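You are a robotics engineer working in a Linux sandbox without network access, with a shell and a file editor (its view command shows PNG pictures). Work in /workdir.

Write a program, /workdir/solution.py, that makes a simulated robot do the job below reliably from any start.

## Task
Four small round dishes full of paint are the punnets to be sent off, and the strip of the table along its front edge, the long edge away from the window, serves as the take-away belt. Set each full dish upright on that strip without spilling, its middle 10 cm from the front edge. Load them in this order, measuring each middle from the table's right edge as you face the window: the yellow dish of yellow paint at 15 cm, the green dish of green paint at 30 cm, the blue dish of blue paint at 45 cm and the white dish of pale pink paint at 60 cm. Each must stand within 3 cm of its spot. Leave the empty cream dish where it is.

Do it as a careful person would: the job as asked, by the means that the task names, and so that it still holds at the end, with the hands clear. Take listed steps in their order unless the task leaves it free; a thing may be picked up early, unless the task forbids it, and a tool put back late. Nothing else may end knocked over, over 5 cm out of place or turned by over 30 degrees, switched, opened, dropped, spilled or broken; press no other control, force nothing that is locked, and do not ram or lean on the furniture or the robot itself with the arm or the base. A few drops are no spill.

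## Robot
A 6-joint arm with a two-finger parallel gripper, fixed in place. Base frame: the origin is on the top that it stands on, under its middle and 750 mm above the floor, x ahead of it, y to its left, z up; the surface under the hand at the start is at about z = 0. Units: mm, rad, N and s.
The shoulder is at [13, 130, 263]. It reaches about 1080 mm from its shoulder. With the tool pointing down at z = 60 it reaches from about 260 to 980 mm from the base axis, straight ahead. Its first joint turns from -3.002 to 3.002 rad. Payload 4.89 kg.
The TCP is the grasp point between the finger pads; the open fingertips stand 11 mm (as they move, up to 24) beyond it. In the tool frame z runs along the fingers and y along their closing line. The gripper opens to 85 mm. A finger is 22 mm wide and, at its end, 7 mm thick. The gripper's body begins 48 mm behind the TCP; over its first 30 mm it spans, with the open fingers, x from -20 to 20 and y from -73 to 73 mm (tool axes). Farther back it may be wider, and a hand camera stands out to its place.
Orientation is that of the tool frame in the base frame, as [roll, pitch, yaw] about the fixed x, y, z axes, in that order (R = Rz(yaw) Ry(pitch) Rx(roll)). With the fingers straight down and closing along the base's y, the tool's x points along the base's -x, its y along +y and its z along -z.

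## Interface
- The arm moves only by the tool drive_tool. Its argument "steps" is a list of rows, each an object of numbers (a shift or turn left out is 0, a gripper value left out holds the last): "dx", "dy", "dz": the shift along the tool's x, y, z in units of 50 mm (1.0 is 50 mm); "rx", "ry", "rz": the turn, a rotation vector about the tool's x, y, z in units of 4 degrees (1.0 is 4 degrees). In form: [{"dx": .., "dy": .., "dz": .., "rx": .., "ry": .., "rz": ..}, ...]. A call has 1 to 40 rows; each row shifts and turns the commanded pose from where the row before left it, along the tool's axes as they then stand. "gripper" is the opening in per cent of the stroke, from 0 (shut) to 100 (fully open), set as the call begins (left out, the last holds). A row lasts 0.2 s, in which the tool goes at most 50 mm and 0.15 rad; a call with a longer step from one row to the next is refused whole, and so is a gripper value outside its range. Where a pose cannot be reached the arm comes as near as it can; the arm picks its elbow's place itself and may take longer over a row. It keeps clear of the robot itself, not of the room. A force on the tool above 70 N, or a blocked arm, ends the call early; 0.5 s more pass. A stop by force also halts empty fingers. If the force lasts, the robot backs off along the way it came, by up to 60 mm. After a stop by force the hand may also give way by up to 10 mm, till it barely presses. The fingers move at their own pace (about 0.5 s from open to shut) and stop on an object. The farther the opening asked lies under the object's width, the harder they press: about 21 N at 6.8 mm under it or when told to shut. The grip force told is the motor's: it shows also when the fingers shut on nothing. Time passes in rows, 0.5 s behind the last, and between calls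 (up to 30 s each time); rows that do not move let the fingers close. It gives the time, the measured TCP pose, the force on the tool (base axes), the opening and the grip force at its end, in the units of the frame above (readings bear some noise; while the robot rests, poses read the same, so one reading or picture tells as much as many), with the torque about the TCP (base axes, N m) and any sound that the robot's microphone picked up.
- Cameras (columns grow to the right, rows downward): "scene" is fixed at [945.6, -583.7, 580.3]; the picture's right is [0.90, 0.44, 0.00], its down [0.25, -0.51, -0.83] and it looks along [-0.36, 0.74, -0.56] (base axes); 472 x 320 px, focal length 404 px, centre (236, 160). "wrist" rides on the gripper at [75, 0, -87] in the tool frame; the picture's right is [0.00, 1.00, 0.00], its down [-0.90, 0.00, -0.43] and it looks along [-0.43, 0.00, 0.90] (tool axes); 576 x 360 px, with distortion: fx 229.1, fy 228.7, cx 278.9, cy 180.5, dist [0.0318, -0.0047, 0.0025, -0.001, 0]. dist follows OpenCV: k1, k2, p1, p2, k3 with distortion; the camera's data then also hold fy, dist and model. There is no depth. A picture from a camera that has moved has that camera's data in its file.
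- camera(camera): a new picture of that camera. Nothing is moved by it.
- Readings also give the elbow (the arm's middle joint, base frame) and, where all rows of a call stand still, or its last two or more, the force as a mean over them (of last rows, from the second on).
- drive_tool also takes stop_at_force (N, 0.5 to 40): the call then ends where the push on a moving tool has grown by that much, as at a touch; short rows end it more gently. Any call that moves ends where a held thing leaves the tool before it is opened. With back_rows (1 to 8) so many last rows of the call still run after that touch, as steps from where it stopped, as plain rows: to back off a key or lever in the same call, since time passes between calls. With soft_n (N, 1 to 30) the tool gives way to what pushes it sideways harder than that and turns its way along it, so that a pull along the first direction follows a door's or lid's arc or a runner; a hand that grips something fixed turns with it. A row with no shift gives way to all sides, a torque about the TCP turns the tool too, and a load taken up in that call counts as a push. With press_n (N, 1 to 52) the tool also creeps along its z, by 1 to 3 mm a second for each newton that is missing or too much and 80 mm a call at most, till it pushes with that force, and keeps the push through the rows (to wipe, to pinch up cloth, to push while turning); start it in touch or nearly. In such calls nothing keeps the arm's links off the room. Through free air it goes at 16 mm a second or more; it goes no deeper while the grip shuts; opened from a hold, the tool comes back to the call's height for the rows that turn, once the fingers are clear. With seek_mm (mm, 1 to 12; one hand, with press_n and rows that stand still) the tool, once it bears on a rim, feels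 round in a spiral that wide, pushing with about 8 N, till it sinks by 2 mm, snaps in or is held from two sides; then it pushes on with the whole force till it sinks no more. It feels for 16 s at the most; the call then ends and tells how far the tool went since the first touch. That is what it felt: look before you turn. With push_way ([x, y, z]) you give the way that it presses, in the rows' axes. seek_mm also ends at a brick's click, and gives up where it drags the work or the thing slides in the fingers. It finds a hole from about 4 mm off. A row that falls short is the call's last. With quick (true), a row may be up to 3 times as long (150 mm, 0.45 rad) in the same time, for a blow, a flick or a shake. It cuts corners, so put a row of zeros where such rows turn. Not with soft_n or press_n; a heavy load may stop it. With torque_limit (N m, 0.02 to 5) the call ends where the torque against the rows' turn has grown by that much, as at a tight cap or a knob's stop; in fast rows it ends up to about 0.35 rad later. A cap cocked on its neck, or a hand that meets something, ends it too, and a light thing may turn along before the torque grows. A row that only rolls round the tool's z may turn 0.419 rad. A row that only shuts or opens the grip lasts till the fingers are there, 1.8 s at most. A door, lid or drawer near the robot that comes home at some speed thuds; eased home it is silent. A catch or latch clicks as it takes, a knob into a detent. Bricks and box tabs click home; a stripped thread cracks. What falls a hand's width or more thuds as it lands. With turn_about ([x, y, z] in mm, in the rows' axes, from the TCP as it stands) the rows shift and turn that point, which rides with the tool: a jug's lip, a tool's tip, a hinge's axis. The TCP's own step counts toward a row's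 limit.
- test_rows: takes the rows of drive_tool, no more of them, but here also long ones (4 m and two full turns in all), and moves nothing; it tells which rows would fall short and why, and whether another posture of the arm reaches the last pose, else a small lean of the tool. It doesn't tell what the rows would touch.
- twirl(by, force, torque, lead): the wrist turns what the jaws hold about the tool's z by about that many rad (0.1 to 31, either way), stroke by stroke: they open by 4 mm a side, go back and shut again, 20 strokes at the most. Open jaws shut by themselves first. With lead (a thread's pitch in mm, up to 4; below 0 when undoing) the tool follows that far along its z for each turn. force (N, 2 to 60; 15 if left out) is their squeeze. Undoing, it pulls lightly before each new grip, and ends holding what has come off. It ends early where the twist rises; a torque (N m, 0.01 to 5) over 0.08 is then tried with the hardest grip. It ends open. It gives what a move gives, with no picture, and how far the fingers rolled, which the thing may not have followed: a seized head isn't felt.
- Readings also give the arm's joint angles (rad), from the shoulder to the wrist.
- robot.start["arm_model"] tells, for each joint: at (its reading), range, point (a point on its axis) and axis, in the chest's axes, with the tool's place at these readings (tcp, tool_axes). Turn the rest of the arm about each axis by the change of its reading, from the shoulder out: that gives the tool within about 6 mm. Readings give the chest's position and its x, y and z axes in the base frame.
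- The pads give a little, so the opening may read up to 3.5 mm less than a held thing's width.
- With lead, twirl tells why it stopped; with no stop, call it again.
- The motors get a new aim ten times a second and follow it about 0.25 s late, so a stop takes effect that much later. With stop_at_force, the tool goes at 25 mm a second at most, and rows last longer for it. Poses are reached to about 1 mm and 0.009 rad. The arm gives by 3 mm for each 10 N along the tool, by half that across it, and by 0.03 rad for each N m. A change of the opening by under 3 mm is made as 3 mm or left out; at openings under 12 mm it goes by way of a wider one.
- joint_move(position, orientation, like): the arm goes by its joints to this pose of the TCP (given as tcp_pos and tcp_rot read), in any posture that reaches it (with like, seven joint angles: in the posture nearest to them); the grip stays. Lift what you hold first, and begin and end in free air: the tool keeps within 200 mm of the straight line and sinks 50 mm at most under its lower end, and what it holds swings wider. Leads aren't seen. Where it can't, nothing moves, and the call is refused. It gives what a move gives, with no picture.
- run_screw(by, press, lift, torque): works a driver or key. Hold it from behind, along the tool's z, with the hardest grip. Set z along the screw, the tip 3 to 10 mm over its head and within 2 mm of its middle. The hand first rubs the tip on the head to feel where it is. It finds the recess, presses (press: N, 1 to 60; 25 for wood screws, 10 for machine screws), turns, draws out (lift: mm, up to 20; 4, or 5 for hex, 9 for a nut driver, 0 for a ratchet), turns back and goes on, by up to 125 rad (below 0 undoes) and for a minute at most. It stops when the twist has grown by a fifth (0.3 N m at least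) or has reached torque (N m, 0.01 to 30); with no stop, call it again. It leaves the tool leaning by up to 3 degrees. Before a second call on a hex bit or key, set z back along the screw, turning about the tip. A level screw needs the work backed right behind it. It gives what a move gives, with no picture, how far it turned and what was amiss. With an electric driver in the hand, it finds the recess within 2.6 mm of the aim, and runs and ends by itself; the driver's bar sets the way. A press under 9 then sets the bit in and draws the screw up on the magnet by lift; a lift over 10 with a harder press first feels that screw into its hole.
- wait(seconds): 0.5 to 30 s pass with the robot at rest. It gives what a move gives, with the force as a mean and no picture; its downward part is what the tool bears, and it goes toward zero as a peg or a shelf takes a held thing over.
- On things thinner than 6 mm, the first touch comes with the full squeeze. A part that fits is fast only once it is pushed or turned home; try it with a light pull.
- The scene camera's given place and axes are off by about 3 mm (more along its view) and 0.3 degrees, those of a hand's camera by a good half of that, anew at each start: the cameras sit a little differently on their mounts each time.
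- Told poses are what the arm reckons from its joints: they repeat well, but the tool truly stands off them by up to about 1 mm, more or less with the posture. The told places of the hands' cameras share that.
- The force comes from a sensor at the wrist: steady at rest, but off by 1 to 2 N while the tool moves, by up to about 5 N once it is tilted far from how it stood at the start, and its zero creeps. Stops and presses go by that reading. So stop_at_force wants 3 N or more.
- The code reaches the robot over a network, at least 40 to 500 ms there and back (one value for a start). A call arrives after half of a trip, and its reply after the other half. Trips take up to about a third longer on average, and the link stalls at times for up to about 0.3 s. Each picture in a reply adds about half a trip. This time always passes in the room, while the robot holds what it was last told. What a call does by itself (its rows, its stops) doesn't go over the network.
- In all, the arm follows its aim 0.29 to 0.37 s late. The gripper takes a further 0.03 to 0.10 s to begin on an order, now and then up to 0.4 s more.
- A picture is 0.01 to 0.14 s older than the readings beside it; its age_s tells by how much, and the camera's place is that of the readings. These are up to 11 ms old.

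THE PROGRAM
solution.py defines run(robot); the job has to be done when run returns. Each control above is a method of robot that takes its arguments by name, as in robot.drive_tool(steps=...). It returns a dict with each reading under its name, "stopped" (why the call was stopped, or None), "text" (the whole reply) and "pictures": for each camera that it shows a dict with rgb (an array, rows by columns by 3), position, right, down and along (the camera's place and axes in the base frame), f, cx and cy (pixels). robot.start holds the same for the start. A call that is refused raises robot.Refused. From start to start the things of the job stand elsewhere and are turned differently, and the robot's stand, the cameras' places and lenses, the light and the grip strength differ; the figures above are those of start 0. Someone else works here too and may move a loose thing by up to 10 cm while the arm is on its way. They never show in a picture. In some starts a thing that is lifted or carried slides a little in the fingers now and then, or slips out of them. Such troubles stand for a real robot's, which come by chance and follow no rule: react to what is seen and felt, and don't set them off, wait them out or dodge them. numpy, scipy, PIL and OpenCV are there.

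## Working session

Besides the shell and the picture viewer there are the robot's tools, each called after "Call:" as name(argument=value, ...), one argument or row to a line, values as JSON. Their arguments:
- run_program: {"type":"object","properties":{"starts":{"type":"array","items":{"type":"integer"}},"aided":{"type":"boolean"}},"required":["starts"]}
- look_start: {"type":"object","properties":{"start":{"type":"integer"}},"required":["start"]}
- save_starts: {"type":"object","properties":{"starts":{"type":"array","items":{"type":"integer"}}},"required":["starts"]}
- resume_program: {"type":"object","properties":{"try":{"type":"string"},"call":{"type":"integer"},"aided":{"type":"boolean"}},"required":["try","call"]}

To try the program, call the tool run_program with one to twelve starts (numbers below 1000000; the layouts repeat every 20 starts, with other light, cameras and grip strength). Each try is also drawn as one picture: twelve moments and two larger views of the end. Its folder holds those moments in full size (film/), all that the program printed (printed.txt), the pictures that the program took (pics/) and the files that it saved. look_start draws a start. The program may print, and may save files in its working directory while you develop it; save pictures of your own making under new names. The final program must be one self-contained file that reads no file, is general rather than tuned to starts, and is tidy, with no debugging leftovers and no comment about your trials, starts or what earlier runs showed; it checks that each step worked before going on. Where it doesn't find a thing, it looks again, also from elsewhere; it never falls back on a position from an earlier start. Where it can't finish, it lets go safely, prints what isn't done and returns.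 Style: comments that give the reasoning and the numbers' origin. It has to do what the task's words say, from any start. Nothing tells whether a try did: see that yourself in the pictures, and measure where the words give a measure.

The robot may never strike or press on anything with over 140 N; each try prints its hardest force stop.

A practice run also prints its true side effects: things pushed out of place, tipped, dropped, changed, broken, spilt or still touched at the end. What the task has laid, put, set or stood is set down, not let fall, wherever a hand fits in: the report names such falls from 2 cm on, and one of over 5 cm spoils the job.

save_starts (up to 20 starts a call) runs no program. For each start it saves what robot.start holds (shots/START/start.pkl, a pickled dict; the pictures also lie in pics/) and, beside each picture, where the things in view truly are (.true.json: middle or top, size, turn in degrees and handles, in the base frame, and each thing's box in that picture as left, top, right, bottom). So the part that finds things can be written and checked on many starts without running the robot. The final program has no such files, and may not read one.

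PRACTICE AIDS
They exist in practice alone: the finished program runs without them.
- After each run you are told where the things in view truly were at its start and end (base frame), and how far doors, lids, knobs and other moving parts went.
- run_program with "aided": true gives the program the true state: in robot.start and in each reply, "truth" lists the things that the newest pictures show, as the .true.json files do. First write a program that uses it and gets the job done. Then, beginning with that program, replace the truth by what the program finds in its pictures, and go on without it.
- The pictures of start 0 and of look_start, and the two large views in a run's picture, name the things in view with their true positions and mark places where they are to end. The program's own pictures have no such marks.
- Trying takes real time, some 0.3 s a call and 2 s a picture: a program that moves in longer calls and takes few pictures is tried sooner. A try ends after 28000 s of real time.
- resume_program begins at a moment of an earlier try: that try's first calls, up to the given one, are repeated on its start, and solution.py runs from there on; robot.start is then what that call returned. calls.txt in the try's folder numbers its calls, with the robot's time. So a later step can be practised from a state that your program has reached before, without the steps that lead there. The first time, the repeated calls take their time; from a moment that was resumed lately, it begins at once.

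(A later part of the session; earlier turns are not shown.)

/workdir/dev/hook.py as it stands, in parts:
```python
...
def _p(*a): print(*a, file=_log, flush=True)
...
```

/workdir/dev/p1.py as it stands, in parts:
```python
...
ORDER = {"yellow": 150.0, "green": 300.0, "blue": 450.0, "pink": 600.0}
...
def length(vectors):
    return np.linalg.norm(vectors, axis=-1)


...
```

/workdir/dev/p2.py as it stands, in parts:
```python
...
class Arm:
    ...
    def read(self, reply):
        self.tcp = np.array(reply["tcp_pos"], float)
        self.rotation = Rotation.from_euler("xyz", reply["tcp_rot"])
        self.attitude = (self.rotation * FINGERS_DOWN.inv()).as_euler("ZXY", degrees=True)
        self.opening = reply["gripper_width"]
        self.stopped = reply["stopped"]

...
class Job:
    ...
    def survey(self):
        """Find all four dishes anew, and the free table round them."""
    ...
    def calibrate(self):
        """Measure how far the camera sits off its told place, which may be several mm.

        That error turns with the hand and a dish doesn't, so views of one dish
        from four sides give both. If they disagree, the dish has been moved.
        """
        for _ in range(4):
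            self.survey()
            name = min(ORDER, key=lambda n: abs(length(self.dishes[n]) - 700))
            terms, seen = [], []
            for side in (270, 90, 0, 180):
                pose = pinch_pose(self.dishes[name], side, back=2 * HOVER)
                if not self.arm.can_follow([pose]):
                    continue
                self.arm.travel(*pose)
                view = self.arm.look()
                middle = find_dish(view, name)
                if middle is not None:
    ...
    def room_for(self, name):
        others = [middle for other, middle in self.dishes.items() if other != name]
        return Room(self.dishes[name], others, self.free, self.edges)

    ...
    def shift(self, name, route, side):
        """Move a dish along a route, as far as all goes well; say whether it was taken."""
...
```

Call:
run_program(
  starts=[5,6,10,11,12,13,14,16,17,19,1,4],
  aided=true,
)

```text
start 5: the program ran to its end; ended at 196 s after 142 calls; force stops 0; side effects: none; picture: runs/007_start5/film.png
truly, at the start (base frame, mm): mixing dish middle [664.0, 35.0, 15.0], turned -56.0 degrees; painting table top [400.0, 250.0, 0.0], turned 0.0 degrees; mixing dish middle [960.0, 50.0, 15.0], turned 0.0 degrees; mixing dish middle [830.0, 61.0, 15.0], turned -179.0 degrees; mixing dish middle [530.0, 30.0, 15.0], turned 12.0 degrees; jar cap middle [376.0, 169.0, 33.0], turned 35.0 degrees; jar cap middle [394.0, 222.0, 33.0], turned -122.0 degrees; paint jar middle [376.0, 169.0, 18.0], turned 35.0 degrees; paint jar middle [394.0, 222.0, 18.0], turned -122.0 degrees; letter worksheet middle [391.0, 237.0, 0.0], its own corners [[243.0, 132.0, 0.0], [540.0, 132.0, 0.0], [540.0, 342.0, 0.0], [243.0, 342.0, 0.0]], 100%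 lying open; paint jar middle [316.0, 187.0, 18.0], turned 0.0 degrees; paint jar middle [315.0, 220.0, 18.0], turned 0.0 degrees; round brush middle [613.0, 201.0, 10.0], turned 90.0 degrees; paint jar middle [314.0, 253.0, 18.0], turned 0.0 degrees; fine brush middle [635.0, 201.0, 9.0], turned 90.0 degrees; paint jar middle [313.0, 289.0, 18.0], turned 0.0 degrees
truly, at the end (base frame, mm): mixing dish middle [971.0, -60.0, 15.0], turned -56.0 degrees; painting table top [400.0, 250.0, 0.0], turned 0.0 degrees; mixing dish middle [820.0, -60.0, 15.0], turned 0.0 degrees; mixing dish middle [670.0, -60.0, 15.0], turned -179.0 degrees; mixing dish middle [521.0, -60.0, 15.0], turned 12.0 degrees
All four dishes stand on the strip, off their spots by 2 mm (yellow), 1 mm (green), 1 mm (blue), 2 mm (pink).

start 6: the program ran to its end; ended at 205 s after 125 calls; force stops 0; side effects: none; picture: runs/007_start6/film.png
truly, at the start (base frame, mm): mixing dish middle [595.0, 23.0, 15.0], turned -73.0 degrees; painting table top [350.0, 250.0, 0.0], turned 0.0 degrees; mixing dish middle [910.0, 50.0, 15.0], turned 0.0 degrees; mixing dish middle [768.0, 61.0, 15.0], turned 3.0 degrees; mixing dish middle [486.0, 59.0, 15.0], turned -1.0 degrees; jar cap middle [326.0, 169.0, 33.0], turned 35.0 degrees; paint jar middle [326.0, 169.0, 18.0], turned 35.0 degrees
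truly, at the end (base frame, mm): mixing dish middle [920.0, -61.0, 15.0], turned -74.0 degrees; painting table top [350.0, 250.0, 0.0], turned 0.0 degrees; mixing dish middle [771.0, -60.0, 15.0], turned 0.0 degrees; mixing dish middle [621.0, -59.0, 15.0], turned 2.0 degrees; mixing dish middle [471.0, -58.0, 15.0], turned 0.0 degrees
All four dishes stand on the strip, off their spots by 1 mm (yellow), 0 mm (green), 2 mm (blue), 3 mm (pink).

start 10: the program ran to its end; ended at 184 s after 131 calls; force stops 0; side effects: none; picture: runs/007_start10/film.png
truly, at the start (base frame, mm): mixing dish middle [700.0, 21.0, 15.0], turned 3.0 degrees; painting table top [400.0, 250.0, 0.0], turned 0.0 degrees; mixing dish middle [960.0, 50.0, 15.0], turned 0.0 degrees; mixing dish middle [842.0, 61.0, 15.0], turned -82.0 degrees; mixing dish middle [475.0, 29.0, 15.0], turned -151.0 degrees
truly, at the end (base frame, mm): mixing dish middle [970.0, -61.0, 15.0], turned 2.0 degrees; painting table top [400.0, 250.0, 0.0], turned 0.0 degrees; mixing dish middle [820.0, -60.0, 15.0], turned -1.0 degrees; mixing dish middle [670.0, -60.0, 15.0], turned -82.0 degrees; mixing dish middle [519.0, -60.0, 15.0], turned -150.0 degrees
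All four dishes stand on the strip, off their spots by 0 mm (yellow), 0 mm (green), 0 mm (blue), 0 mm (pink).

start 11: the program ran to its end; ended at 253 s after 147 calls; force stops 0; side effects: none; picture: runs/007_start11/film.png
truly, at the start (base frame, mm): 
truly, at the end (base frame, mm): mixing dish middle [1021.0, -61.0, 15.0], turned -65.0 degrees; painting table top [450.0, 250.0, 0.0], turned 0.0 degrees; mixing dish middle [871.0, -61.0, 15.0], turned 92.0 degrees; mixing dish middle [721.0, -61.0, 15.0], turned 86.0 degrees; mixing dish middle [572.0, -60.0, 15.0], turned -66.0 degrees
The green dish slipped out of the fingers; looking again.
The green dish slipped out of the fingers; looking again.
The green dish slid in the fingers; looking again.
All four dishes stand on the strip, off their spots by 2 mm (yellow), 1 mm (green), 1 mm (blue), 1 mm (pink).

start 12: the program ran to its end; ended at 288 s after 186 calls; force stops 0; side effects: none; picture: runs/007_start12/film.png
truly, at the start (base frame, mm): mixing dish middle [640.0, 40.0, 15.0], turned 0.0 degrees; painting table top [400.0, 250.0, 0.0], turned 0.0 degrees; mixing dish middle [944.0, 53.0, 15.0], turned 66.0 degrees; mixing dish middle [800.0, 50.0, 15.0], turned 0.0 degrees; mixing dish middle [488.0, 69.0, 15.0], turned -139.0 degrees; jar cap middle [376.0, 169.0, 33.0], turned 35.0 degrees; paint jar middle [376.0, 169.0, 18.0], turned 35.0 degrees; round brush middle [613.0, 201.0, 10.0], turned 90.0 degrees; fine brush middle [635.0, 201.0, 9.0], turned 90.0 degrees; jar cap middle [394.0, 222.0, 33.0], turned -122.0 degrees; thick brush middle [657.0, 201.0, 11.0], turned 90.0 degrees; paint jar middle [394.0, 222.0, 18.0], turned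 -122.0 degrees; brush rest middle [635.0, 245.0, 8.0], turned 0.0 degrees; paint jar middle [316.0, 187.0, 18.0], turned 0.0 degrees; letter worksheet middle [391.0, 237.0, 0.0], its own corners [[243.0, 132.0, 0.0], [540.0, 132.0, 0.0], [540.0, 342.0, 0.0], [243.0, 342.0, 0.0]], 100% lying open; paint jar middle [315.0, 220.0, 18.0], turned 0.0 degrees
truly, at the end (base frame, mm): mixing dish middle [970.0, -62.0, 15.0], turned -6.0 degrees; painting table top [400.0, 250.0, 0.0], turned 0.0 degrees; mixing dish middle [820.0, -62.0, 15.0], turned 58.0 degrees; mixing dish middle [670.0, -62.0, 15.0], turned -1.0 degrees; mixing dish middle [519.0, -62.0, 15.0], turned -136.0 degrees
The yellow dish doesn't show level in the fingers; looking again.
The yellow dish slipped out of the fingers; looking again.
The green dish slid in the fingers; looking again.
The green dish doesn't show level in the fingers; looking again.
All four dishes stand on the strip, off their spots by 1 mm (yellow), 1 mm (green), 2 mm (blue), 2 mm (pink).

start 13: the program ran to its end; ended at 199 s after 123 calls; force stops 0; side effects: none; picture: runs/007_start13/film.png
truly, at the start (base frame, mm): mixing dish middle [637.0, 51.0, 15.0], turned 3.0 degrees; painting table top [400.0, 250.0, 0.0], turned 0.0 degrees; mixing dish middle [960.0, 50.0, 15.0], turned 0.0 degrees; mixing dish middle [800.0, 50.0, 15.0], turned 0.0 degrees; mixing dish middle [462.0, 11.0, 15.0], turned -103.0 degrees; round brush middle [613.0, 201.0, 10.0], turned 90.0 degrees; fine brush middle [635.0, 201.0, 9.0], turned 90.0 degrees; thick brush middle [657.0, 201.0, 11.0], turned 90.0 degrees; jar cap middle [394.0, 222.0, 33.0], turned -122.0 degrees; jar cap middle [376.0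, 169.0, 33.0], turned 35.0 degrees; brush rest middle [635.0, 245.0, 8.0], turned 0.0 degrees; paint jar middle [394.0, 222.0, 18.0], turned -122.0 degrees; paint jar middle [376.0, 169.0, 18.0], turned 35.0 degrees; letter worksheet middle [391.0, 237.0, 0.0], its own corners [[243.0, 132.0, 0.0], [540.0, 132.0, 0.0], [540.0, 342.0, 0.0], [243.0, 342.0, 0.0]], 100% lying open; paint jar middle [316.0, 187.0, 18.0], turned 0.0 degrees; rinsing glass middle [615.0, 400.0, 46.0], turned 0.0 degrees
truly, at the end (base frame, mm): mixing dish middle [971.0, -60.0, 15.0], turned 4.0 degrees; painting table top [400.0, 250.0, 0.0], turned 0.0 degrees; mixing dish middle [821.0, -60.0, 15.0], turned 1.0 degrees; mixing dish middle [671.0, -61.0, 15.0], turned 0.0 degrees; mixing dish middle [521.0, -60.0, 15.0], turned -103.0 degrees
All four dishes stand on the strip, off their spots by 1 mm (yellow), 1 mm (green), 1 mm (blue), 1 mm (pink).

start 14: the program ran to its end; ended at 213 s after 122 calls; force stops 0; side effects: none; picture: runs/007_start14/film.png
truly, at the start (base frame, mm): mixing dish middle [690.0, 40.0, 15.0], turned 0.0 degrees; mixing dish middle [989.0, 49.0, 15.0], turned -80.0 degrees; mixing dish middle [850.0, 50.0, 15.0], turned 0.0 degrees; mixing dish middle [512.0, 24.0, 15.0], turned -22.0 degrees
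truly, at the end (base frame, mm): mixing dish middle [1023.0, -61.0, 15.0], turned 0.0 degrees; mixing dish middle [874.0, -62.0, 15.0], turned -82.0 degrees; mixing dish middle [724.0, -62.0, 15.0], turned 0.0 degrees; mixing dish middle [573.0, -62.0, 15.0], turned -22.0 degrees
All four dishes stand on the strip, off their spots by 3 mm (yellow), 2 mm (green), 1 mm (blue), 1 mm (pink).

start 16: the program ran to its end; ended at 243 s after 167 calls; force stops 0; side effects: none; picture: runs/007_start16/film.png
truly, at the start (base frame, mm): mixing dish middle [673.0, 35.0, 15.0], turned 8.0 degrees; painting table top [400.0, 250.0, 0.0], turned 0.0 degrees; mixing dish middle [960.0, 59.0, 15.0], turned -160.0 degrees; mixing dish middle [834.0, 70.0, 15.0], turned -4.0 degrees; mixing dish middle [504.0, 63.0, 15.0], turned 0.0 degrees; jar cap middle [394.0, 222.0, 33.0], turned -122.0 degrees; jar cap middle [376.0, 169.0, 33.0], turned 35.0 degrees; round brush middle [613.0, 201.0, 10.0], turned 90.0 degrees; paint jar middle [394.0, 222.0, 18.0], turned -122.0 degrees; fine brush middle [635.0, 201.0, 9.0], turned 90.0 degrees; brush rest middle [635.0, 245.0, 8.0], turned 0.0 degrees; thick brush middle [657.0, 201.0, 11.0], turned 90.0 degrees; paint jar middle [376.0, 169.0, 18.0], turned 35.0 degrees; letter worksheet middle [391.0, 237.0, 0.0], its own corners [[243.0, 132.0, 0.0], [540.0, 132.0, 0.0], [540.0, 342.0, 0.0], [243.0, 342.0, 0.0]], 100% lying open; rinsing glass middle [615.0, 400.0, 46.0], turned 0.0 degrees; paint jar middle [315.0, 220.0, 18.0], turned 0.0 degrees
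truly, at the end (base frame, mm): mixing dish middle [968.0, -60.0, 15.0], turned 6.0 degrees; painting table top [400.0, 250.0, 0.0], turned 0.0 degrees; mixing dish middle [818.0, -61.0, 15.0], turned -164.0 degrees; mixing dish middle [669.0, -61.0, 15.0], turned -2.0 degrees; mixing dish middle [518.0, -61.0, 15.0], turned 1.0 degrees
The green dish doesn't show level in the fingers; looking again.
The green dish doesn't show level in the fingers; looking again.
All four dishes stand on the strip, off their spots by 3 mm (yellow), 1 mm (green), 1 mm (blue), 2 mm (pink).

start 17: the program ran to its end; ended at 192 s after 124 calls; force stops 0; side effects: none; picture: runs/007_start17/film.png
truly, at the start (base frame, mm): mixing dish middle [647.0, 21.0, 15.0], turned 78.0 degrees; painting table top [400.0, 250.0, 0.0], turned 0.0 degrees; mixing dish middle [960.0, 50.0, 15.0], turned 0.0 degrees; mixing dish middle [821.0, 65.0, 15.0], turned 82.0 degrees; mixing dish middle [466.0, 40.0, 15.0], turned 65.0 degrees
truly, at the end (base frame, mm): mixing dish middle [970.0, -61.0, 15.0], turned 77.0 degrees; painting table top [400.0, 250.0, 0.0], turned 0.0 degrees; mixing dish middle [820.0, -62.0, 15.0], turned -1.0 degrees; mixing dish middle [669.0, -61.0, 15.0], turned 81.0 degrees; mixing dish middle [519.0, -61.0, 15.0], turned 66.0 degrees
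All four dishes stand on the strip, off their spots by 1 mm (yellow), 1 mm (green), 1 mm (blue), 1 mm (pink).

start 19: the program ran to its end; ended at 211 s after 123 calls; force stops 0; side effects: none; picture: runs/007_start19/film.png
truly, at the start (base frame, mm): mixing dish middle [640.0, 40.0, 15.0], turned 0.0 degrees; mixing dish middle [946.0, 55.0, 15.0], turned 103.0 degrees; mixing dish middle [824.0, 62.0, 15.0], turned 174.0 degrees; mixing dish middle [517.0, 35.0, 15.0], turned -57.0 degrees; round brush middle [613.0, 201.0, 10.0], turned 90.0 degrees; fine brush middle [635.0, 201.0, 9.0], turned 90.0 degrees; thick brush middle [657.0, 201.0, 11.0], turned 90.0 degrees; brush rest middle [635.0, 245.0, 8.0], turned 0.0 degrees; jar cap middle [394.0, 222.0, 33.0], turned -122.0 degrees; jar cap middle [376.0, 169.0, 33.0], turned 35.0 degrees; paint jar middle [394.0, 222.0, 18.0], turned -122.0 degrees; paint jar middle [376.0, 169.0, 18.0], turned 35.0 degrees; letter worksheet middle [391.0, 237.0, 0.0], its own corners [[243.0, 132.0, 0.0], [540.0, 132.0, 0.0], [540.0, 342.0, 0.0], [243.0, 342.0, 0.0]], 100% lying open; rinsing glass middle [615.0, 400.0, 46.0], turned 0.0 degrees; paint jar middle [316.0, 187.0, 18.0], turned 0.0 degrees; paint jar middle [315.0, 220.0, 18.0], turned 0.0 degrees
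truly, at the end (base frame, mm): mixing dish middle [970.0, -60.0, 15.0], turned 0.0 degrees; mixing dish middle [820.0, -60.0, 15.0], turned 103.0 degrees; mixing dish middle [670.0, -59.0, 15.0], turned 174.0 degrees; mixing dish middle [520.0, -60.0, 15.0], turned -56.0 degrees
All four dishes stand on the strip, off their spots by 1 mm (yellow), 1 mm (green), 1 mm (blue), 1 mm (pink).

start 1: the program ran to its end; ended at 178 s after 123 calls; force stops 0; side effects: none; picture: runs/007_start1/film.png
truly, at the start (base frame, mm): mixing dish middle [641.0, 39.0, 15.0], turned -102.0 degrees; painting table top [350.0, 250.0, 0.0], turned 0.0 degrees; mixing dish middle [910.0, 50.0, 15.0], turned 0.0 degrees; mixing dish middle [769.0, 60.0, 15.0], turned -173.0 degrees; mixing dish middle [464.0, 32.0, 15.0], turned 175.0 degrees; round brush middle [563.0, 201.0, 10.0], turned 90.0 degrees; fine brush middle [585.0, 201.0, 9.0], turned 90.0 degrees; thick brush middle [607.0, 201.0, 11.0], turned 90.0 degrees; brush rest middle [585.0, 245.0, 8.0], turned 0.0 degrees; jar cap middle [344.0, 222.0, 33.0], turned -122.0 degrees; rinsing glass middle [565.0, 400.0, 46.0], turned 0.0 degrees; jar cap middle [326.0, 169.0, 33.0], turned 35.0 degrees; paint jar middle [344.0, 222.0, 18.0], turned -122.0 degrees; paint jar middle [326.0, 169.0, 18.0], turned 35.0 degrees; letter worksheet middle [341.0, 237.0, 0.0], its own corners [[193.0, 132.0, 0.0], [490.0, 132.0, 0.0], [490.0, 342.0, 0.0], [193.0, 342.0, 0.0]], 100% lying open; paint jar middle [266.0, 187.0, 18.0], turned 0.0 degrees
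truly, at the end (base frame, mm): mixing dish middle [919.0, -61.0, 15.0], turned -102.0 degrees; painting table top [350.0, 250.0, 0.0], turned 0.0 degrees; mixing dish middle [771.0, -62.0, 15.0], turned 1.0 degrees; mixing dish middle [620.0, -63.0, 15.0], turned -173.0 degrees; mixing dish middle [469.0, -64.0, 15.0], turned 175.0 degrees
All four dishes stand on the strip, off their spots by 1 mm (yellow), 1 mm (green), 1 mm (blue), 2 mm (pink).

start 4: the program ran to its end; ended at 235 s after 153 calls; force stops 0; side effects: none; picture: runs/007_start4/film.png
truly, at the start (base frame, mm): mixing dish middle [643.0, 31.0, 15.0], turned 88.0 degrees; painting table top [400.0, 250.0, 0.0], turned 0.0 degrees; mixing dish middle [948.0, 50.0, 15.0], turned 91.0 degrees; mixing dish middle [821.0, 50.0, 15.0], turned -26.0 degrees; mixing dish middle [526.0, 16.0, 15.0], turned 124.0 degrees; paint jar middle [313.0, 289.0, 18.0], turned 0.0 degrees; jar cap middle [394.0, 222.0, 33.0], turned -122.0 degrees; rinsing glass middle [615.0, 400.0, 46.0], turned 0.0 degrees; paint jar middle [394.0, 222.0, 18.0], turned -122.0 degrees; letter worksheet middle [391.0, 237.0, 0.0], its own corners [[243.0, 132.0, 0.0], [540.0, 132.0, 0.0], [540.0, 342.0, 0.0], [243.0, 342.0, 0.0]], 100% lying open; paint jar middle [314.0, 253.0, 18.0], turned 0.0 degrees; paint jar middle [315.0, 220.0, 18.0], turned 0.0 degrees; jar cap middle [376.0, 169.0, 33.0], turned 35.0 degrees; paint jar middle [376.0, 169.0, 18.0], turned 35.0 degrees; paint jar middle [316.0, 187.0, 18.0], turned 0.0 degrees; jar cap middle [206.0, 307.0, 6.0], turned -20.0 degrees
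truly, at the end (base frame, mm): mixing dish middle [970.0, -61.0, 15.0], turned 89.0 degrees; painting table top [400.0, 250.0, 0.0], turned 0.0 degrees; mixing dish middle [820.0, -61.0, 15.0], turned 90.0 degrees; mixing dish middle [670.0, -60.0, 15.0], turned -27.0 degrees; mixing dish middle [519.0, -62.0, 15.0], turned 124.0 degrees
The yellow dish slid in the fingers; looking again.
The blue dish slipped out of the fingers; looking again.
All four dishes stand on the strip, off their spots by 1 mm (yellow), 1 mm (green), 0 mm (blue), 2 mm (pink).
```

```bash
cd /workdir && for s in 11 12 16 4; do echo "== $s"; sed 's/array//g' runs/007_start$s/log.txt | grep -B3 -A2 -E "^carry [^N]" | grep -v "^--" | cut -c1-170 | grep -v "w 1[56]"; done; echo; for s in 5 6 10 11 12 13 14 16 17 19 1 4; do echo "== $s: $(grep -c '^survey' runs/007_start$s/log.txt) surveys; calib $(grep calib runs/007_start$s/log.txt)"; done; sed 's/array//g' runs/007_start5/log.txt | head -24 | cut -c1-170
```

```text
== 11
   look 19 [932.3  60.1  53.8] w 4.3 [([977.0, 60.0, 24.0], 1)]
   hang [-1.1  0.6]
   !! 111.9 [894.2, 12.5, 53.4] [0.4, 1.3, 0.3] 0.0 ['stopped in row 10: the held thing left the tool; the commanded pose is now the measured one']
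carry slipped out of the fingers
survey 120.7 {'yellow': ([1023.6,  -61.3]), 'green': ([956.1,  32.7]), 'blue': ([833.5,  51.3]), 'pink': ([552.1,  52.5])}
   look 23 [932.5  -6.5  54.4] w 5.2 [([955.0, 32.0, 24.0], 1)]
   hang [-0.7 -1. ]
   !! 138.7 [906.9, -41.3, 54.4] [1.0, 0.7, 0.2] 0.0 ['stopped in row 8: the held thing left the tool; the commanded pose is now the measured one']
carry slipped out of the fingers
survey 147.9 {'yellow': ([1023.2,  -61.7]), 'green': ([944.7,  15.2]), 'blue': ([833.5,  50.6]), 'pink': ([552.3,  52.6])}
   hang [-1.9  2. ]
   look 29 [838.6 -29.   53.2] w 4.3 [([871.0, -61.0, 22.0], 1), ([833.0, 51.0, 15.0], 0)]
   hang [-1.7  2.7]
carry slid in the fingers
   !! 174.2 [838.8, -29.1, 46.0] [-0.3, 0.4, 0.8] 4.3 ["stopped in row 12: the force on the tool changed by as much as was asked; the commanded pose now lies on the row's
== 12
   hang [ 0.7 -1.1]
   look 11 [658.   -9.9  53.5] w 5.5 [([702.0, -8.0, 17.0], 6)]
   hang None
carry doesn't show level in the fingers
   !! 63.2 [657.8, -9.9, 48.4] [-0.5, 0.4, 0.8] 5.2 ["stopped in row 10: the force on the tool changed by as much as was asked; the commanded pose now lies on the row's l
   look 15 [671.8  22.5  54.9] w 4.8 [([704.0, -9.0, 25.0], 0)]
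   hang [ 0.9 -2.5]
   !! 87.3 [726.9, -22.9, 53.3] [0.0, 0.4, 1.0] 0.0 ['stopped in row 11: the held thing left the tool; the commanded pose is now the measured one']
carry slipped out of the fingers
survey 95.4 {'yellow': ([742.3, -43.3]), 'green': ([943.5,  51.5]), 'blue': ([799.5,  48.3]), 'pink': ([488.8,  67.4])}
   hang [-1.2  0.3]
   look 30 [806.  -61.4  53.3] w 4.8 [([849.0, -49.0, 22.0], 1)]
   hang [-2.1  0.2]
carry slid in the fingers
   !! 160.0 [806.1, -61.5, 46.5] [-1.0, 0.9, 1.5] 4.8 ["stopped in row 12: the force on the tool changed by as much as was asked; the commanded pose now lies on the row's
take ('green', 150) [849.6 -49.6] [810.1 -27.5  45.1] 4.4 [-0.2, 1.3, 1.7]
   look 34 [810.9 -27.7  53.8] w 4.1 [([849.0, -50.0, 18.0], 4), ([800.0, 50.0, 15.0], 0)]
   hang None
carry doesn't show level in the fingers
   !! 184.4 [810.8, -27.6, 48.8] [0.5, 0.6, 1.0] 4.1 ["stopped in row 10: the force on the tool changed by as much as was asked; the commanded pose now lies on the row's 
== 16
take ('green', 165) [959.6  57.6] [916.6  69.1  44.7] 4.8 [0.2, 0.7, -0.2]
   look 18 [916.5  69.2  53.9] w 4.8 [([959.0, 58.0, 25.0], 1), ([834.0, 70.0, 15.0], 0)]
   hang None
carry doesn't show level in the fingers
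survey 103.9 {'yellow': ([966.6, -58. ]), 'green': ([957.2,  58.8]), 'blue': ([830.7,  70.9]), 'pink': ([502.6,  62.6])}
   hang [-1.1 -0.9]
   look 27 [756.1 147.7  53.6] w 3.9 [([795.0, 171.0, 18.0], 3)]
   hang None
carry doesn't show level in the fingers
   !! 131.2 [756.1, 147.5, 49.5] [0.2, 0.2, -1.2] 3.9 ["stopped in row 9: the force on the tool changed by as much as was asked; the commanded pose now lies on the row's 
== 4
   hang [ 0.5 -0.5]
   look 16 [927.1 -49.3  54.4] w 5.3 [([970.0, -61.0, 25.0], 1)]
   hang [-2.5 -2. ]
carry slid in the fingers
survey 88.9 {'yellow': ([969.5, -61.3]), 'green': ([947.6,  49.5]), 'blue': ([820.7,  49.6]), 'pink': ([526.8,  15.8])}
   look 36 [782.   28.1  54.2] w 5.3 [([820.0, 51.0, 25.0], 1)]
   hang [0.6 1. ]
   !! 162.4 [730.7, 14.5, 53.8] [0.4, 0.8, 1.0] 0.0 ['stopped in row 8: the held thing left the tool; the commanded pose is now the measured one']
carry slipped out of the fingers
survey 170.4 {'yellow': ([969.4, -60.8]), 'green': ([819.6, -61.6]), 'blue': ([800.1,  44.4]), 'pink': ([526.8,  15.9])}

== 5: 6 surveys; calib calib [-0.1  0.1  0.4]
== 6: 6 surveys; calib calib [-0.8 -1.   1.1]
== 10: 6 surveys; calib calib [-0.  -0.2  2.7]
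== 11: 8 surveys; calib calib [ 0.2 -2.5 -1.7]
== 12: 10 surveys; calib calib [-1.8 -0.1  2.6]
== 13: 6 surveys; calib calib [ 2.5  1.1 -1.6]
== 14: 6 surveys; calib calib [ 0.8 -1.1 -0.6]
== 16: 8 surveys; calib calib [-0.4  1.2  1.2]
== 17: 6 surveys; calib calib [ 0.9 -1.1  0.1]
== 19: 6 surveys; calib calib [ 0.7 -0.4 -2.4]
== 1: 6 surveys; calib calib [-1.2 -1.5  1.5]
== 4: 7 surveys; calib calib [0.  1.9 1. ]
   look 0 [679.  -50.  399.3] w 16.3 [([664.0, 35.0, 15.0], 0)]
survey 6.8 {'yellow': ([665.2,  37. ]), 'green': ([960.6,  51.3]), 'blue': ([830.1,  62.1]), 'pink': ([531.3,  30.4])}
   look 1 [665.2 -25.2 101.7] w 16.3 [([664.0, 35.0, 15.0], 0)]
   look 2 [665.9  99.4 102.1] w 16.3 [([664.0, 35.0, 15.0], 0)]
   look 3 [728.   37.5 102.2] w 16.3 [([664.0, 35.0, 15.0], 0)]
   look 4 [602.5  37.1 101.9] w 16.3 [([664.0, 35.0, 15.0], 0), ([530.0, 30.0, 15.0], 0)]
calib [-0.1  0.1  0.4]
   look 5 [679.9 -48.6 400.9] w 16.3 [([664.0, 35.0, 15.0], 0)]
   look 6 [860.3 -50.4 299.6] w 16.3 []
spots {'yellow': ([970.5, -59.9]), 'green': ([820.5, -60.2]), 'blue': ([670.5, -60.5]), 'pink': ([520.5, -60.7])}
   look 7 [679.7 -49.7 400.1] w 16.3 [([664.0, 35.0, 15.0], 0)]
survey 39.5 {'yellow': ([666.1,  37.6]), 'green': ([960. ,  51.1]), 'blue': ([829.8,  62.1]), 'pink': ([531.4,  30.7])}
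plan yellow ([[666.0, 38.0], [810.0, -50.0], [971.0, -60.0]], 180)
   look 8 [612.3  38.   73.4] w 16.3 [([664.0, 35.0, 15.0], 0), ([530.0, 30.0, 15.0], 0)]
   look 9 [618.8  34.3  45.3] w 16.3 [([664.0, 35.0, 15.0], 0), ([530.0, 30.0, 15.0], 0)]
take ('yellow', 180) [663.7  34.8] [618.8  34.3  45.3] 5.3 [-0.8, -1.0, -0.3]
   look 10 [619.2  34.4  52.8] w 5.3 [([664.0, 35.0, 23.0], 1), ([530.0, 30.0, 15.0], 0)]
   hang [-1.7  0.9]
   look 11 [667.5   7.1  54.3] w 5.3 [([713.0, 8.0, 25.0], 1)]
   hang [0.6 1. ]
   look 12 [716.4 -21.5  53.4] w 5.3 [([761.0, -21.0, 24.0], 1)]
   hang [-0.6  0.7]
   look 13 [765.1 -49.8  53.9] w 5.3 [([810.0, -49.0, 24.0], 1)]
   hang [-0.3  0.6]
```

```bash
cd /workdir && for s in 16 5 10; do echo == $s; grep -E "^plan" runs/007_start$s/log.txt; done; python dev/show.py 007_start16:18:green:9 007_start16:19:green:0 007_start16:27:green:9 007_start4:15:yellow:9 007_start4:16:yellow:9 007_start12:11:yellow:9 2>&1 | tail -8
```

```text
== 16
plan yellow ([[671.0, 37.0], [810.0, -40.0], [968.0, -60.0]], 180)
plan green ([[957.0, 60.0], [910.0, 145.0], [875.0, 165.0], [785.0, 165.0], [750.0, 145.0], [720.0, 95.0], [725.0, 20.0], [818.0, -61.0]], 165)
plan green ([[957.0, 59.0], [915.0, 140.0], [885.0, 165.0], [795.0, 170.0], [755.0, 150.0], [720.0, 100.0], [725.0, 20.0], [818.0, -61.0]], 210)
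plan green ([[793.0, 167.0], [745.0, 140.0], [720.0, 80.0], [735.0, 10.0], [818.0, -61.0]], 240)
plan blue ([[831.0, 71.0], [740.0, 20.0], [668.0, -61.0]], 210)
plan pink ([[503.0, 62.0], [518.0, -62.0]], 0)
== 5
plan yellow ([[666.0, 38.0], [810.0, -50.0], [971.0, -60.0]], 180)
plan green ([[960.0, 51.0], [905.0, 145.0], [860.0, 165.0], [770.0, 160.0], [720.0, 95.0], [725.0, 10.0], [790.0, -45.0], [821.0, -60.0]], 180)
plan blue ([[830.0, 62.0], [755.0, 30.0], [671.0, -60.0]], 210)
plan pink ([[531.0, 30.0], [521.0, -61.0]], 0)
== 10
plan yellow ([[699.0, 21.0], [815.0, -50.0], [970.0, -61.0]], 180)
plan green ([[959.0, 49.0], [935.0, 120.0], [890.0, 160.0], [805.0, 165.0], [760.0, 135.0], [730.0, 80.0], [740.0, 5.0], [820.0, -61.0]], 195)
plan blue ([[841.0, 60.0], [755.0, 30.0], [670.0, -61.0]], 210)
plan pink ([[476.0, 29.0], [520.0, -61.0]], 0)
007_start16 18 [959.0, 58.0, 25.0] 15 None
007_start16 19 [834.0, 70.0, 15.0] 0 None
007_start16 27 [795.0, 171.0, 18.0] 61 None
007_start4 15 [911.0, -61.0, 24.0] 96 [0.87674861 0.05551088]
007_start4 16 [970.0, -61.0, 25.0] 115 [-1.93272778 -1.90167651]
007_start12 11 [702.0, -8.0, 17.0] 74 [-7.2362067  2.8710374]
```

View /workdir/runs/007_start16/film.png

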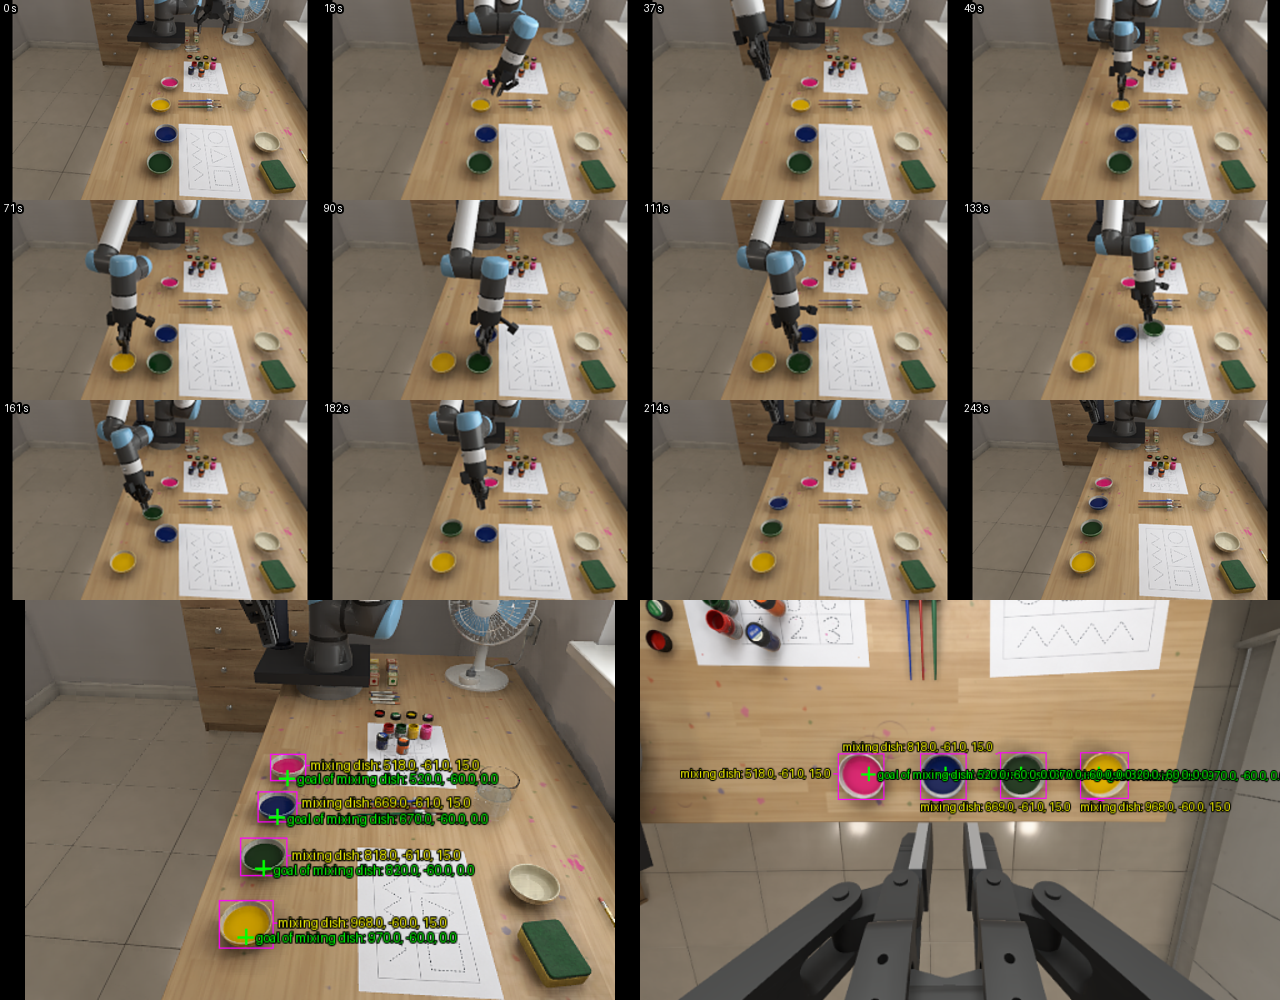

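View /workdir/dev/show.png

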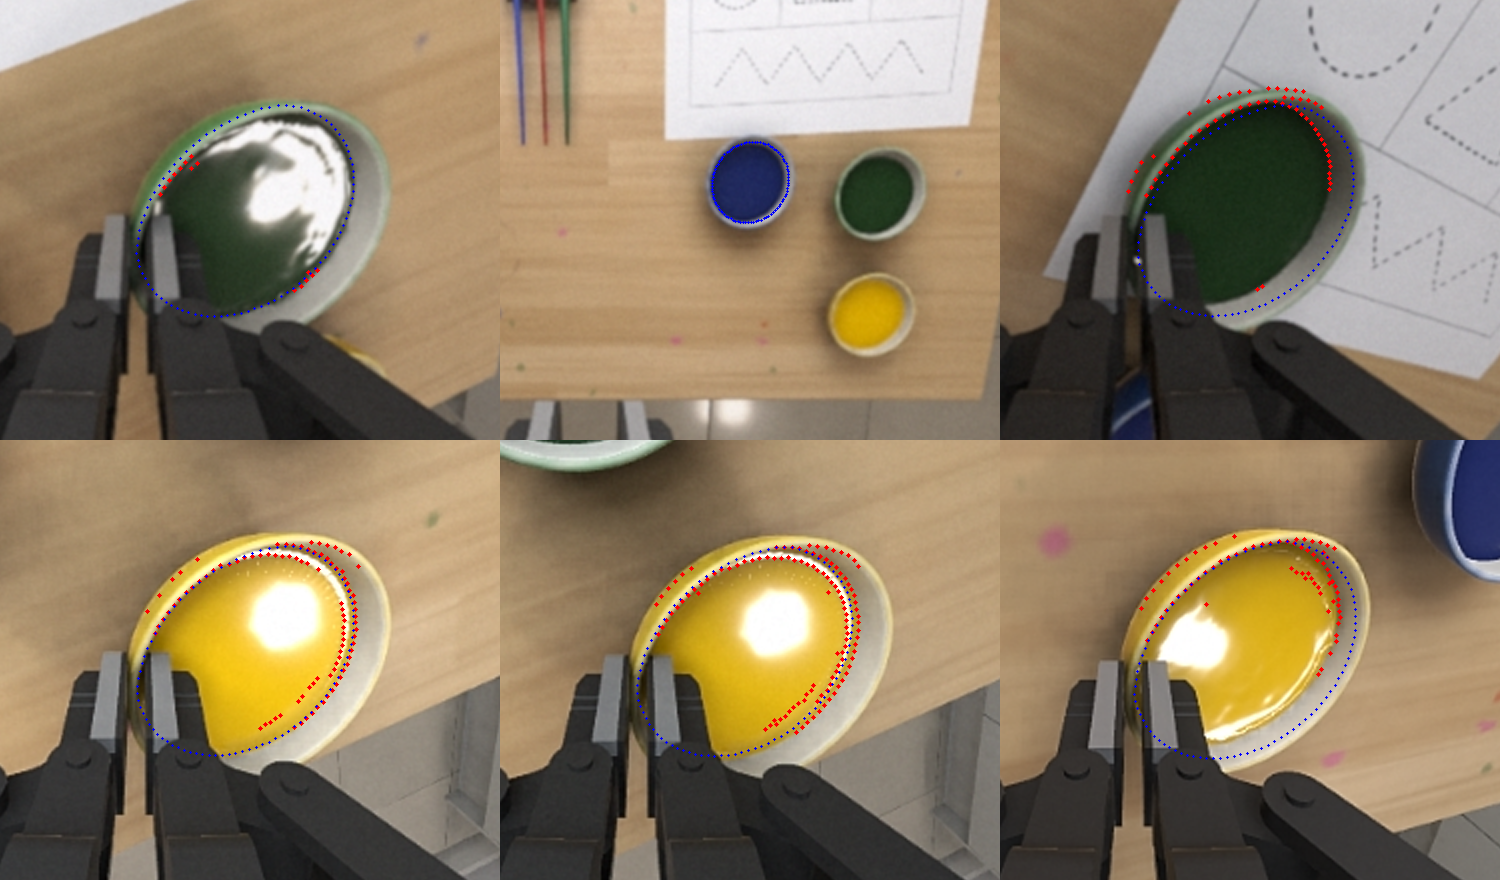

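```bash
cd /workdir && cat > dev/moved.py <<'EOF'
import glob,re,sys,json,numpy as np
for run in sorted(glob.glob(sys.argv[1])):
    try: L=open(run+'/log.txt').read().split('\n')
    except: continue
    prev=None; carried=None
    for l in L:
        if l.startswith('take') and 'None' not in l.split(')')[1][:6]: carried=re.search(r"'(\w+)'",l).group(1)
        if l.startswith('survey'):
            d={n:np.array([float(x),float(y)]) for n,x,y in re.findall(r"'(\w+)': array\(\[ *([-\d.]+) *, *([-\d.]+) *\]\)",l)}
            if prev:
                for n in d:
                    if n!=carried and n in prev and np.linalg.norm(d[n]-prev[n])>8: print(run,l.split()[1],n,prev[n],d[n])
            prev=d; carried=None
EOF
python dev/moved.py 'runs/00[5-9]_*'; ls runs/007_start11; sed 's/array//g' runs/007_start11/log.txt | grep survey | head -3; cat shots/11/pics/*scene.true.json | head -c 900
```

```text
calls.txt
film
film.png
log.txt
pics
printed.txt
solution.py
v000.pkl
v001.pkl
v002.pkl
v003.pkl
v004.pkl
v005.pkl
v006.pkl
v007.pkl
v008.pkl
v009.pkl
v010.pkl
v011.pkl
v012.pkl
v013.pkl
v014.pkl
v015.pkl
v016.pkl
v017.pkl
v018.pkl
v019.pkl
v020.pkl
v021.pkl
v022.pkl
v023.pkl
v024.pkl
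v025.pkl
v026.pkl
v027.pkl
v028.pkl
v029.pkl
v030.pkl
v031.pkl
v032.pkl
v033.pkl
v034.pkl
v035.pkl
v036.pkl
v037.pkl
v038.pkl
v039.pkl
v040.pkl
v041.pkl
v042.pkl
survey 7.1 {'yellow': ([718.8,  33. ]), 'green': ([980.1,  59.8]), 'blue': ([835.3,  51.4]), 'pink': ([555.3,  52.7])}
survey 46.8 {'yellow': ([716.4,  33.1]), 'green': ([978.7,  59.8]), 'blue': ([833.2,  51.5]), 'pink': ([552.2,  52.6])}
survey 93.3 {'yellow': ([1023. ,  -61.5]), 'green': ([979.2,  59.6]), 'blue': ([833.5,  50.6]), 'pink': ([552.4,  52.7])}cat: 'shots/11/pics/*scene.true.json': No such file or directory
```

```bash
cd /workdir && python - <<'EOF'
s=open('dev/p2.py').read()
def rep(a,b):
    global s
    assert s.count(a)==1,a
    s=s.replace(a,b)
rep('''        from four sides give both. If they disagree, the dish has been moved.
        """
        for _ in range(4):
            self.survey()
            name = min(ORDER, key=lambda n: abs(length(self.dishes[n]) - 700))
''','''        from four sides give both. If they disagree, or glare spoils them, the
        next dish is tried; those 700 mm from the base are the easiest to go round.
        """
        for attempt in range(len(ORDER)):
            self.survey()
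            name = sorted(ORDER, key=lambda n: abs(length(self.dishes[n]) - 700))[attempt]
''')
open('dev/p2.py','w').write(s)
EOF
cat > dev/harness.py <<'EOF'

# ---- practice harness: puts dishes in awkward places before the job begins
_measure = Job.measure_table
def _put(job, name, goal):
    for _ in range(6):
        job.survey()
        if length(job.dishes[name] - goal) < 6: return
        plan = job.plan(name, job.room_for(name), np.array(goal))
        if plan is None: print('harness: no plan', name, goal); return
        job.shift(name, *plan)
def _setup(self):
    _measure(self)
    S, D = self.spots, dict(self.dishes)
    case = int(round(D['pink'][0] / 4)) 
    case = {0: 0}.get(-1, CASES[min(CASES, key=lambda k: abs(k - D['pink'][0]))])
    print('harness case', case)
    if case == 0:   # green on the yellow's spot, blue on the green's
        _put(self, 'green', S['yellow'] + [5, 15]); _put(self, 'blue', S['green'] + [-20, 20])
    if case == 1:   # blue across the strip, pink close to the yellow
        _put(self, 'blue', D['blue'] + [30, -85]); _put(self, 'pink', D['yellow'] + [-96, -10])
    if case == 2:   # pink towards the base and the jars, green far out, blue on the paper
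        _put(self, 'pink', D['pink'] + [-70, 30]); _put(self, 'green', D['green'] + [85, 40]); _put(self, 'blue', D['blue'] + [-20, 95])
    if case == 3:   # outdated surveys
        real = Job.survey; count = [0]
        def stale(job):
            real(job); count[0] += 1
            if count[0] == 1: job.dishes['yellow'] = job.dishes['yellow'] + [-40, -60]
            if count[0] == 3: job.dishes['green'] = job.dishes['green'] + [15, 10]
            if count[0] == 5: job.dishes['blue'] = job.dishes['blue'] + [-70, 0]
        Job.survey = stale
    self.failed_sides = {name: [] for name in ORDER}
    _p('harness done')
CASES = {462: 0, 486: 1, 438: 2, 517: 3}
Job.measure_table = _setup
EOF
cat dev/p1.py dev/p2.py dev/hook.py dev/harness.py > solution.py && python -c "import ast;ast.parse(open('solution.py').read())" && echo ok
```

```text
ok
```

Call:
run_program(
  starts=[13,6,8,19],
  aided=true,
)

```text
start 13: the program ran to its end; ended at 358 s after 221 calls; force stops 0; side effects: none; picture: runs/008_start13/film.png
truly, at the start (base frame, mm): mixing dish middle [637.0, 51.0, 15.0], turned 3.0 degrees; painting table top [400.0, 250.0, 0.0], turned 0.0 degrees; mixing dish middle [960.0, 50.0, 15.0], turned 0.0 degrees; mixing dish middle [800.0, 50.0, 15.0], turned 0.0 degrees; mixing dish middle [462.0, 11.0, 15.0], turned -103.0 degrees; round brush middle [613.0, 201.0, 10.0], turned 90.0 degrees; fine brush middle [635.0, 201.0, 9.0], turned 90.0 degrees; thick brush middle [657.0, 201.0, 11.0], turned 90.0 degrees; jar cap middle [394.0, 222.0, 33.0], turned -122.0 degrees; jar cap middle [376.0, 169.0, 33.0], turned 35.0 degrees; brush rest middle [635.0, 245.0, 8.0], turned 0.0 degrees; paint jar middle [394.0, 222.0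, 18.0], turned -122.0 degrees; paint jar middle [376.0, 169.0, 18.0], turned 35.0 degrees; letter worksheet middle [391.0, 237.0, 0.0], its own corners [[243.0, 132.0, 0.0], [540.0, 132.0, 0.0], [540.0, 342.0, 0.0], [243.0, 342.0, 0.0]], 100% lying open; paint jar middle [316.0, 187.0, 18.0], turned 0.0 degrees; rinsing glass middle [615.0, 400.0, 46.0], turned 0.0 degrees
truly, at the end (base frame, mm): mixing dish middle [971.0, -61.0, 15.0], turned 4.0 degrees; painting table top [400.0, 250.0, 0.0], turned 0.0 degrees; mixing dish middle [821.0, -61.0, 15.0], turned 3.0 degrees; mixing dish middle [670.0, -59.0, 15.0], turned 3.0 degrees; mixing dish middle [521.0, -60.0, 15.0], turned -103.0 degrees
harness case 0
Moving the green dish out of the yellow one's way.
The yellow dish slid in the fingers; looking again.
Moving the blue dish out of the green one's way.
All four dishes stand on the strip, off their spots by 1 mm (yellow), 0 mm (green), 1 mm (blue), 0 mm (pink).

start 6: the program ran to its end; ended at 324 s after 199 calls; force stops 0; side effects: none; picture: runs/008_start6/film.png
truly, at the start (base frame, mm): mixing dish middle [595.0, 23.0, 15.0], turned -73.0 degrees; painting table top [350.0, 250.0, 0.0], turned 0.0 degrees; mixing dish middle [910.0, 50.0, 15.0], turned 0.0 degrees; mixing dish middle [768.0, 61.0, 15.0], turned 3.0 degrees; mixing dish middle [486.0, 59.0, 15.0], turned -1.0 degrees; jar cap middle [326.0, 169.0, 33.0], turned 35.0 degrees; paint jar middle [326.0, 169.0, 18.0], turned 35.0 degrees
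truly, at the end (base frame, mm): mixing dish middle [920.0, -59.0, 15.0], turned -73.0 degrees; painting table top [350.0, 250.0, 0.0], turned 0.0 degrees; mixing dish middle [771.0, -60.0, 15.0], turned -1.0 degrees; mixing dish middle [621.0, -59.0, 15.0], turned 0.0 degrees; mixing dish middle [470.0, -60.0, 15.0], turned -1.0 degrees
harness case 1
Moving the blue dish out of the green one's way.
All four dishes stand on the strip, off their spots by 1 mm (yellow), 0 mm (green), 2 mm (blue), 1 mm (pink).

start 8: the program ran to its end; ended at 286 s after 205 calls; force stops 0; side effects: none; picture: runs/008_start8/film.png
truly, at the start (base frame, mm): mixing dish middle [603.0, 28.0, 15.0], turned -72.0 degrees; painting table top [350.0, 250.0, 0.0], turned 0.0 degrees; mixing dish middle [910.0, 50.0, 15.0], turned 0.0 degrees; mixing dish middle [750.0, 50.0, 15.0], turned 0.0 degrees; mixing dish middle [438.0, 43.0, 15.0], turned -131.0 degrees
truly, at the end (base frame, mm): mixing dish middle [920.0, -61.0, 15.0], turned -74.0 degrees; painting table top [350.0, 250.0, 0.0], turned 0.0 degrees; mixing dish middle [769.0, -60.0, 15.0], turned -4.0 degrees; mixing dish middle [621.0, -60.0, 15.0], turned -2.0 degrees; mixing dish middle [469.0, -60.0, 15.0], turned -131.0 degrees
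harness case 2
The yellow dish slipped out of the fingers; looking again.
All four dishes stand on the strip, off their spots by 1 mm (yellow), 1 mm (green), 1 mm (blue), 1 mm (pink).

start 19: the program ran to its end; ended at 271 s after 158 calls; force stops 0; side effects: none; picture: runs/008_start19/film.png
truly, at the start (base frame, mm): mixing dish middle [640.0, 40.0, 15.0], turned 0.0 degrees; mixing dish middle [946.0, 55.0, 15.0], turned 103.0 degrees; mixing dish middle [824.0, 62.0, 15.0], turned 174.0 degrees; mixing dish middle [517.0, 35.0, 15.0], turned -57.0 degrees; round brush middle [613.0, 201.0, 10.0], turned 90.0 degrees; fine brush middle [635.0, 201.0, 9.0], turned 90.0 degrees; thick brush middle [657.0, 201.0, 11.0], turned 90.0 degrees; brush rest middle [635.0, 245.0, 8.0], turned 0.0 degrees; jar cap middle [394.0, 222.0, 33.0], turned -122.0 degrees; jar cap middle [376.0, 169.0, 33.0], turned 35.0 degrees; paint jar middle [394.0, 222.0, 18.0], turned -122.0 degrees; paint jar middle [376.0, 169.0, 18.0], turned 35.0 degrees; letter worksheet middle [391.0, 237.0, 0.0], its own corners [[243.0, 132.0, 0.0], [540.0, 132.0, 0.0], [540.0, 342.0, 0.0], [243.0, 342.0, 0.0]], 100% lying open; rinsing glass middle [615.0, 400.0, 46.0], turned 0.0 degrees; paint jar middle [316.0, 187.0, 18.0], turned 0.0 degrees; paint jar middle [315.0, 220.0, 18.0], turned 0.0 degrees
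truly, at the end (base frame, mm): mixing dish middle [970.0, -59.0, 15.0], turned 1.0 degrees; mixing dish middle [821.0, -60.0, 15.0], turned 103.0 degrees; mixing dish middle [670.0, -60.0, 15.0], turned 175.0 degrees; mixing dish middle [520.0, -60.0, 15.0], turned -56.0 degrees
harness case 3
The yellow dish was not where expected, or not pinched; looking again.
The green dish was not where expected, or not pinched; looking again.
The blue dish was not where expected, or not pinched; looking again.
All four dishes stand on the strip, off their spots by 2 mm (yellow), 2 mm (green), 1 mm (blue), 1 mm (pink).
```

```bash
cd /workdir && for s in 13 6 8; do echo == $s; sed 's/array//g' runs/008_start$s/log.txt | grep -E "^plan|harness" | cut -c1-170; done
```

```text
== 13
plan green ([[961.0, 52.0], [975.0, -44.0]], 180)
plan blue ([[800.0, 52.0], [800.0, -39.0]], 180)
harness done
plan yellow None
plan green ([[977.0, -44.0], [975.0, 60.0]], 180)
plan yellow ([[638.0, 53.0], [660.0, 50.0], [810.0, 70.0], [855.0, 60.0], [925.0, -40.0], [970.0, -59.0]], 165)
plan yellow ([[735.0, 61.0], [810.0, 70.0], [860.0, 55.0], [920.0, -35.0], [970.0, -59.0]], 120)
plan green None
plan blue ([[801.0, -38.0], [745.0, 25.0]], 180)
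plan green ([[976.0, 61.0], [905.0, 30.0], [820.0, -59.0]], 180)
plan blue ([[746.0, 26.0], [670.0, -59.0]], 240)
plan pink ([[462.0, 13.0], [520.0, -59.0]], 0)
== 6
plan blue ([[769.0, 61.0], [800.0, -23.0]], 180)
plan pink ([[489.0, 60.0], [490.0, 20.0], [503.0, 15.0]], 60)
harness done
plan yellow ([[598.0, 25.0], [895.0, 160.0], [960.0, 155.0], [1015.0, 95.0], [1015.0, 0.0], [955.0, -55.0], [922.0, -60.0]], 240)
plan green None
plan blue ([[801.0, -22.0], [730.0, 50.0]], 165)
plan green ([[911.0, 50.0], [860.0, 35.0], [790.0, -45.0], [772.0, -60.0]], 180)
plan blue ([[732.0, 51.0], [622.0, -60.0]], 255)
plan pink ([[504.0, 16.0], [472.0, -59.0]], 0)
== 8
plan pink ([[438.0, 43.0], [366.0, 75.0]], 15)
plan green ([[910.0, 49.0], [993.0, 92.0]], 180)
plan blue ([[750.0, 49.0], [728.0, 147.0]], 150)
harness done
plan yellow ([[604.0, 29.0], [920.0, -61.0]], 165)
plan yellow ([[633.0, 20.0], [920.0, -61.0]], 225)
plan green ([[993.0, 92.0], [845.0, 20.0], [770.0, -61.0]], 180)
plan blue ([[727.0, 145.0], [620.0, -61.0]], 120)
plan pink ([[365.0, 76.0], [470.0, -61.0]], 15)
```

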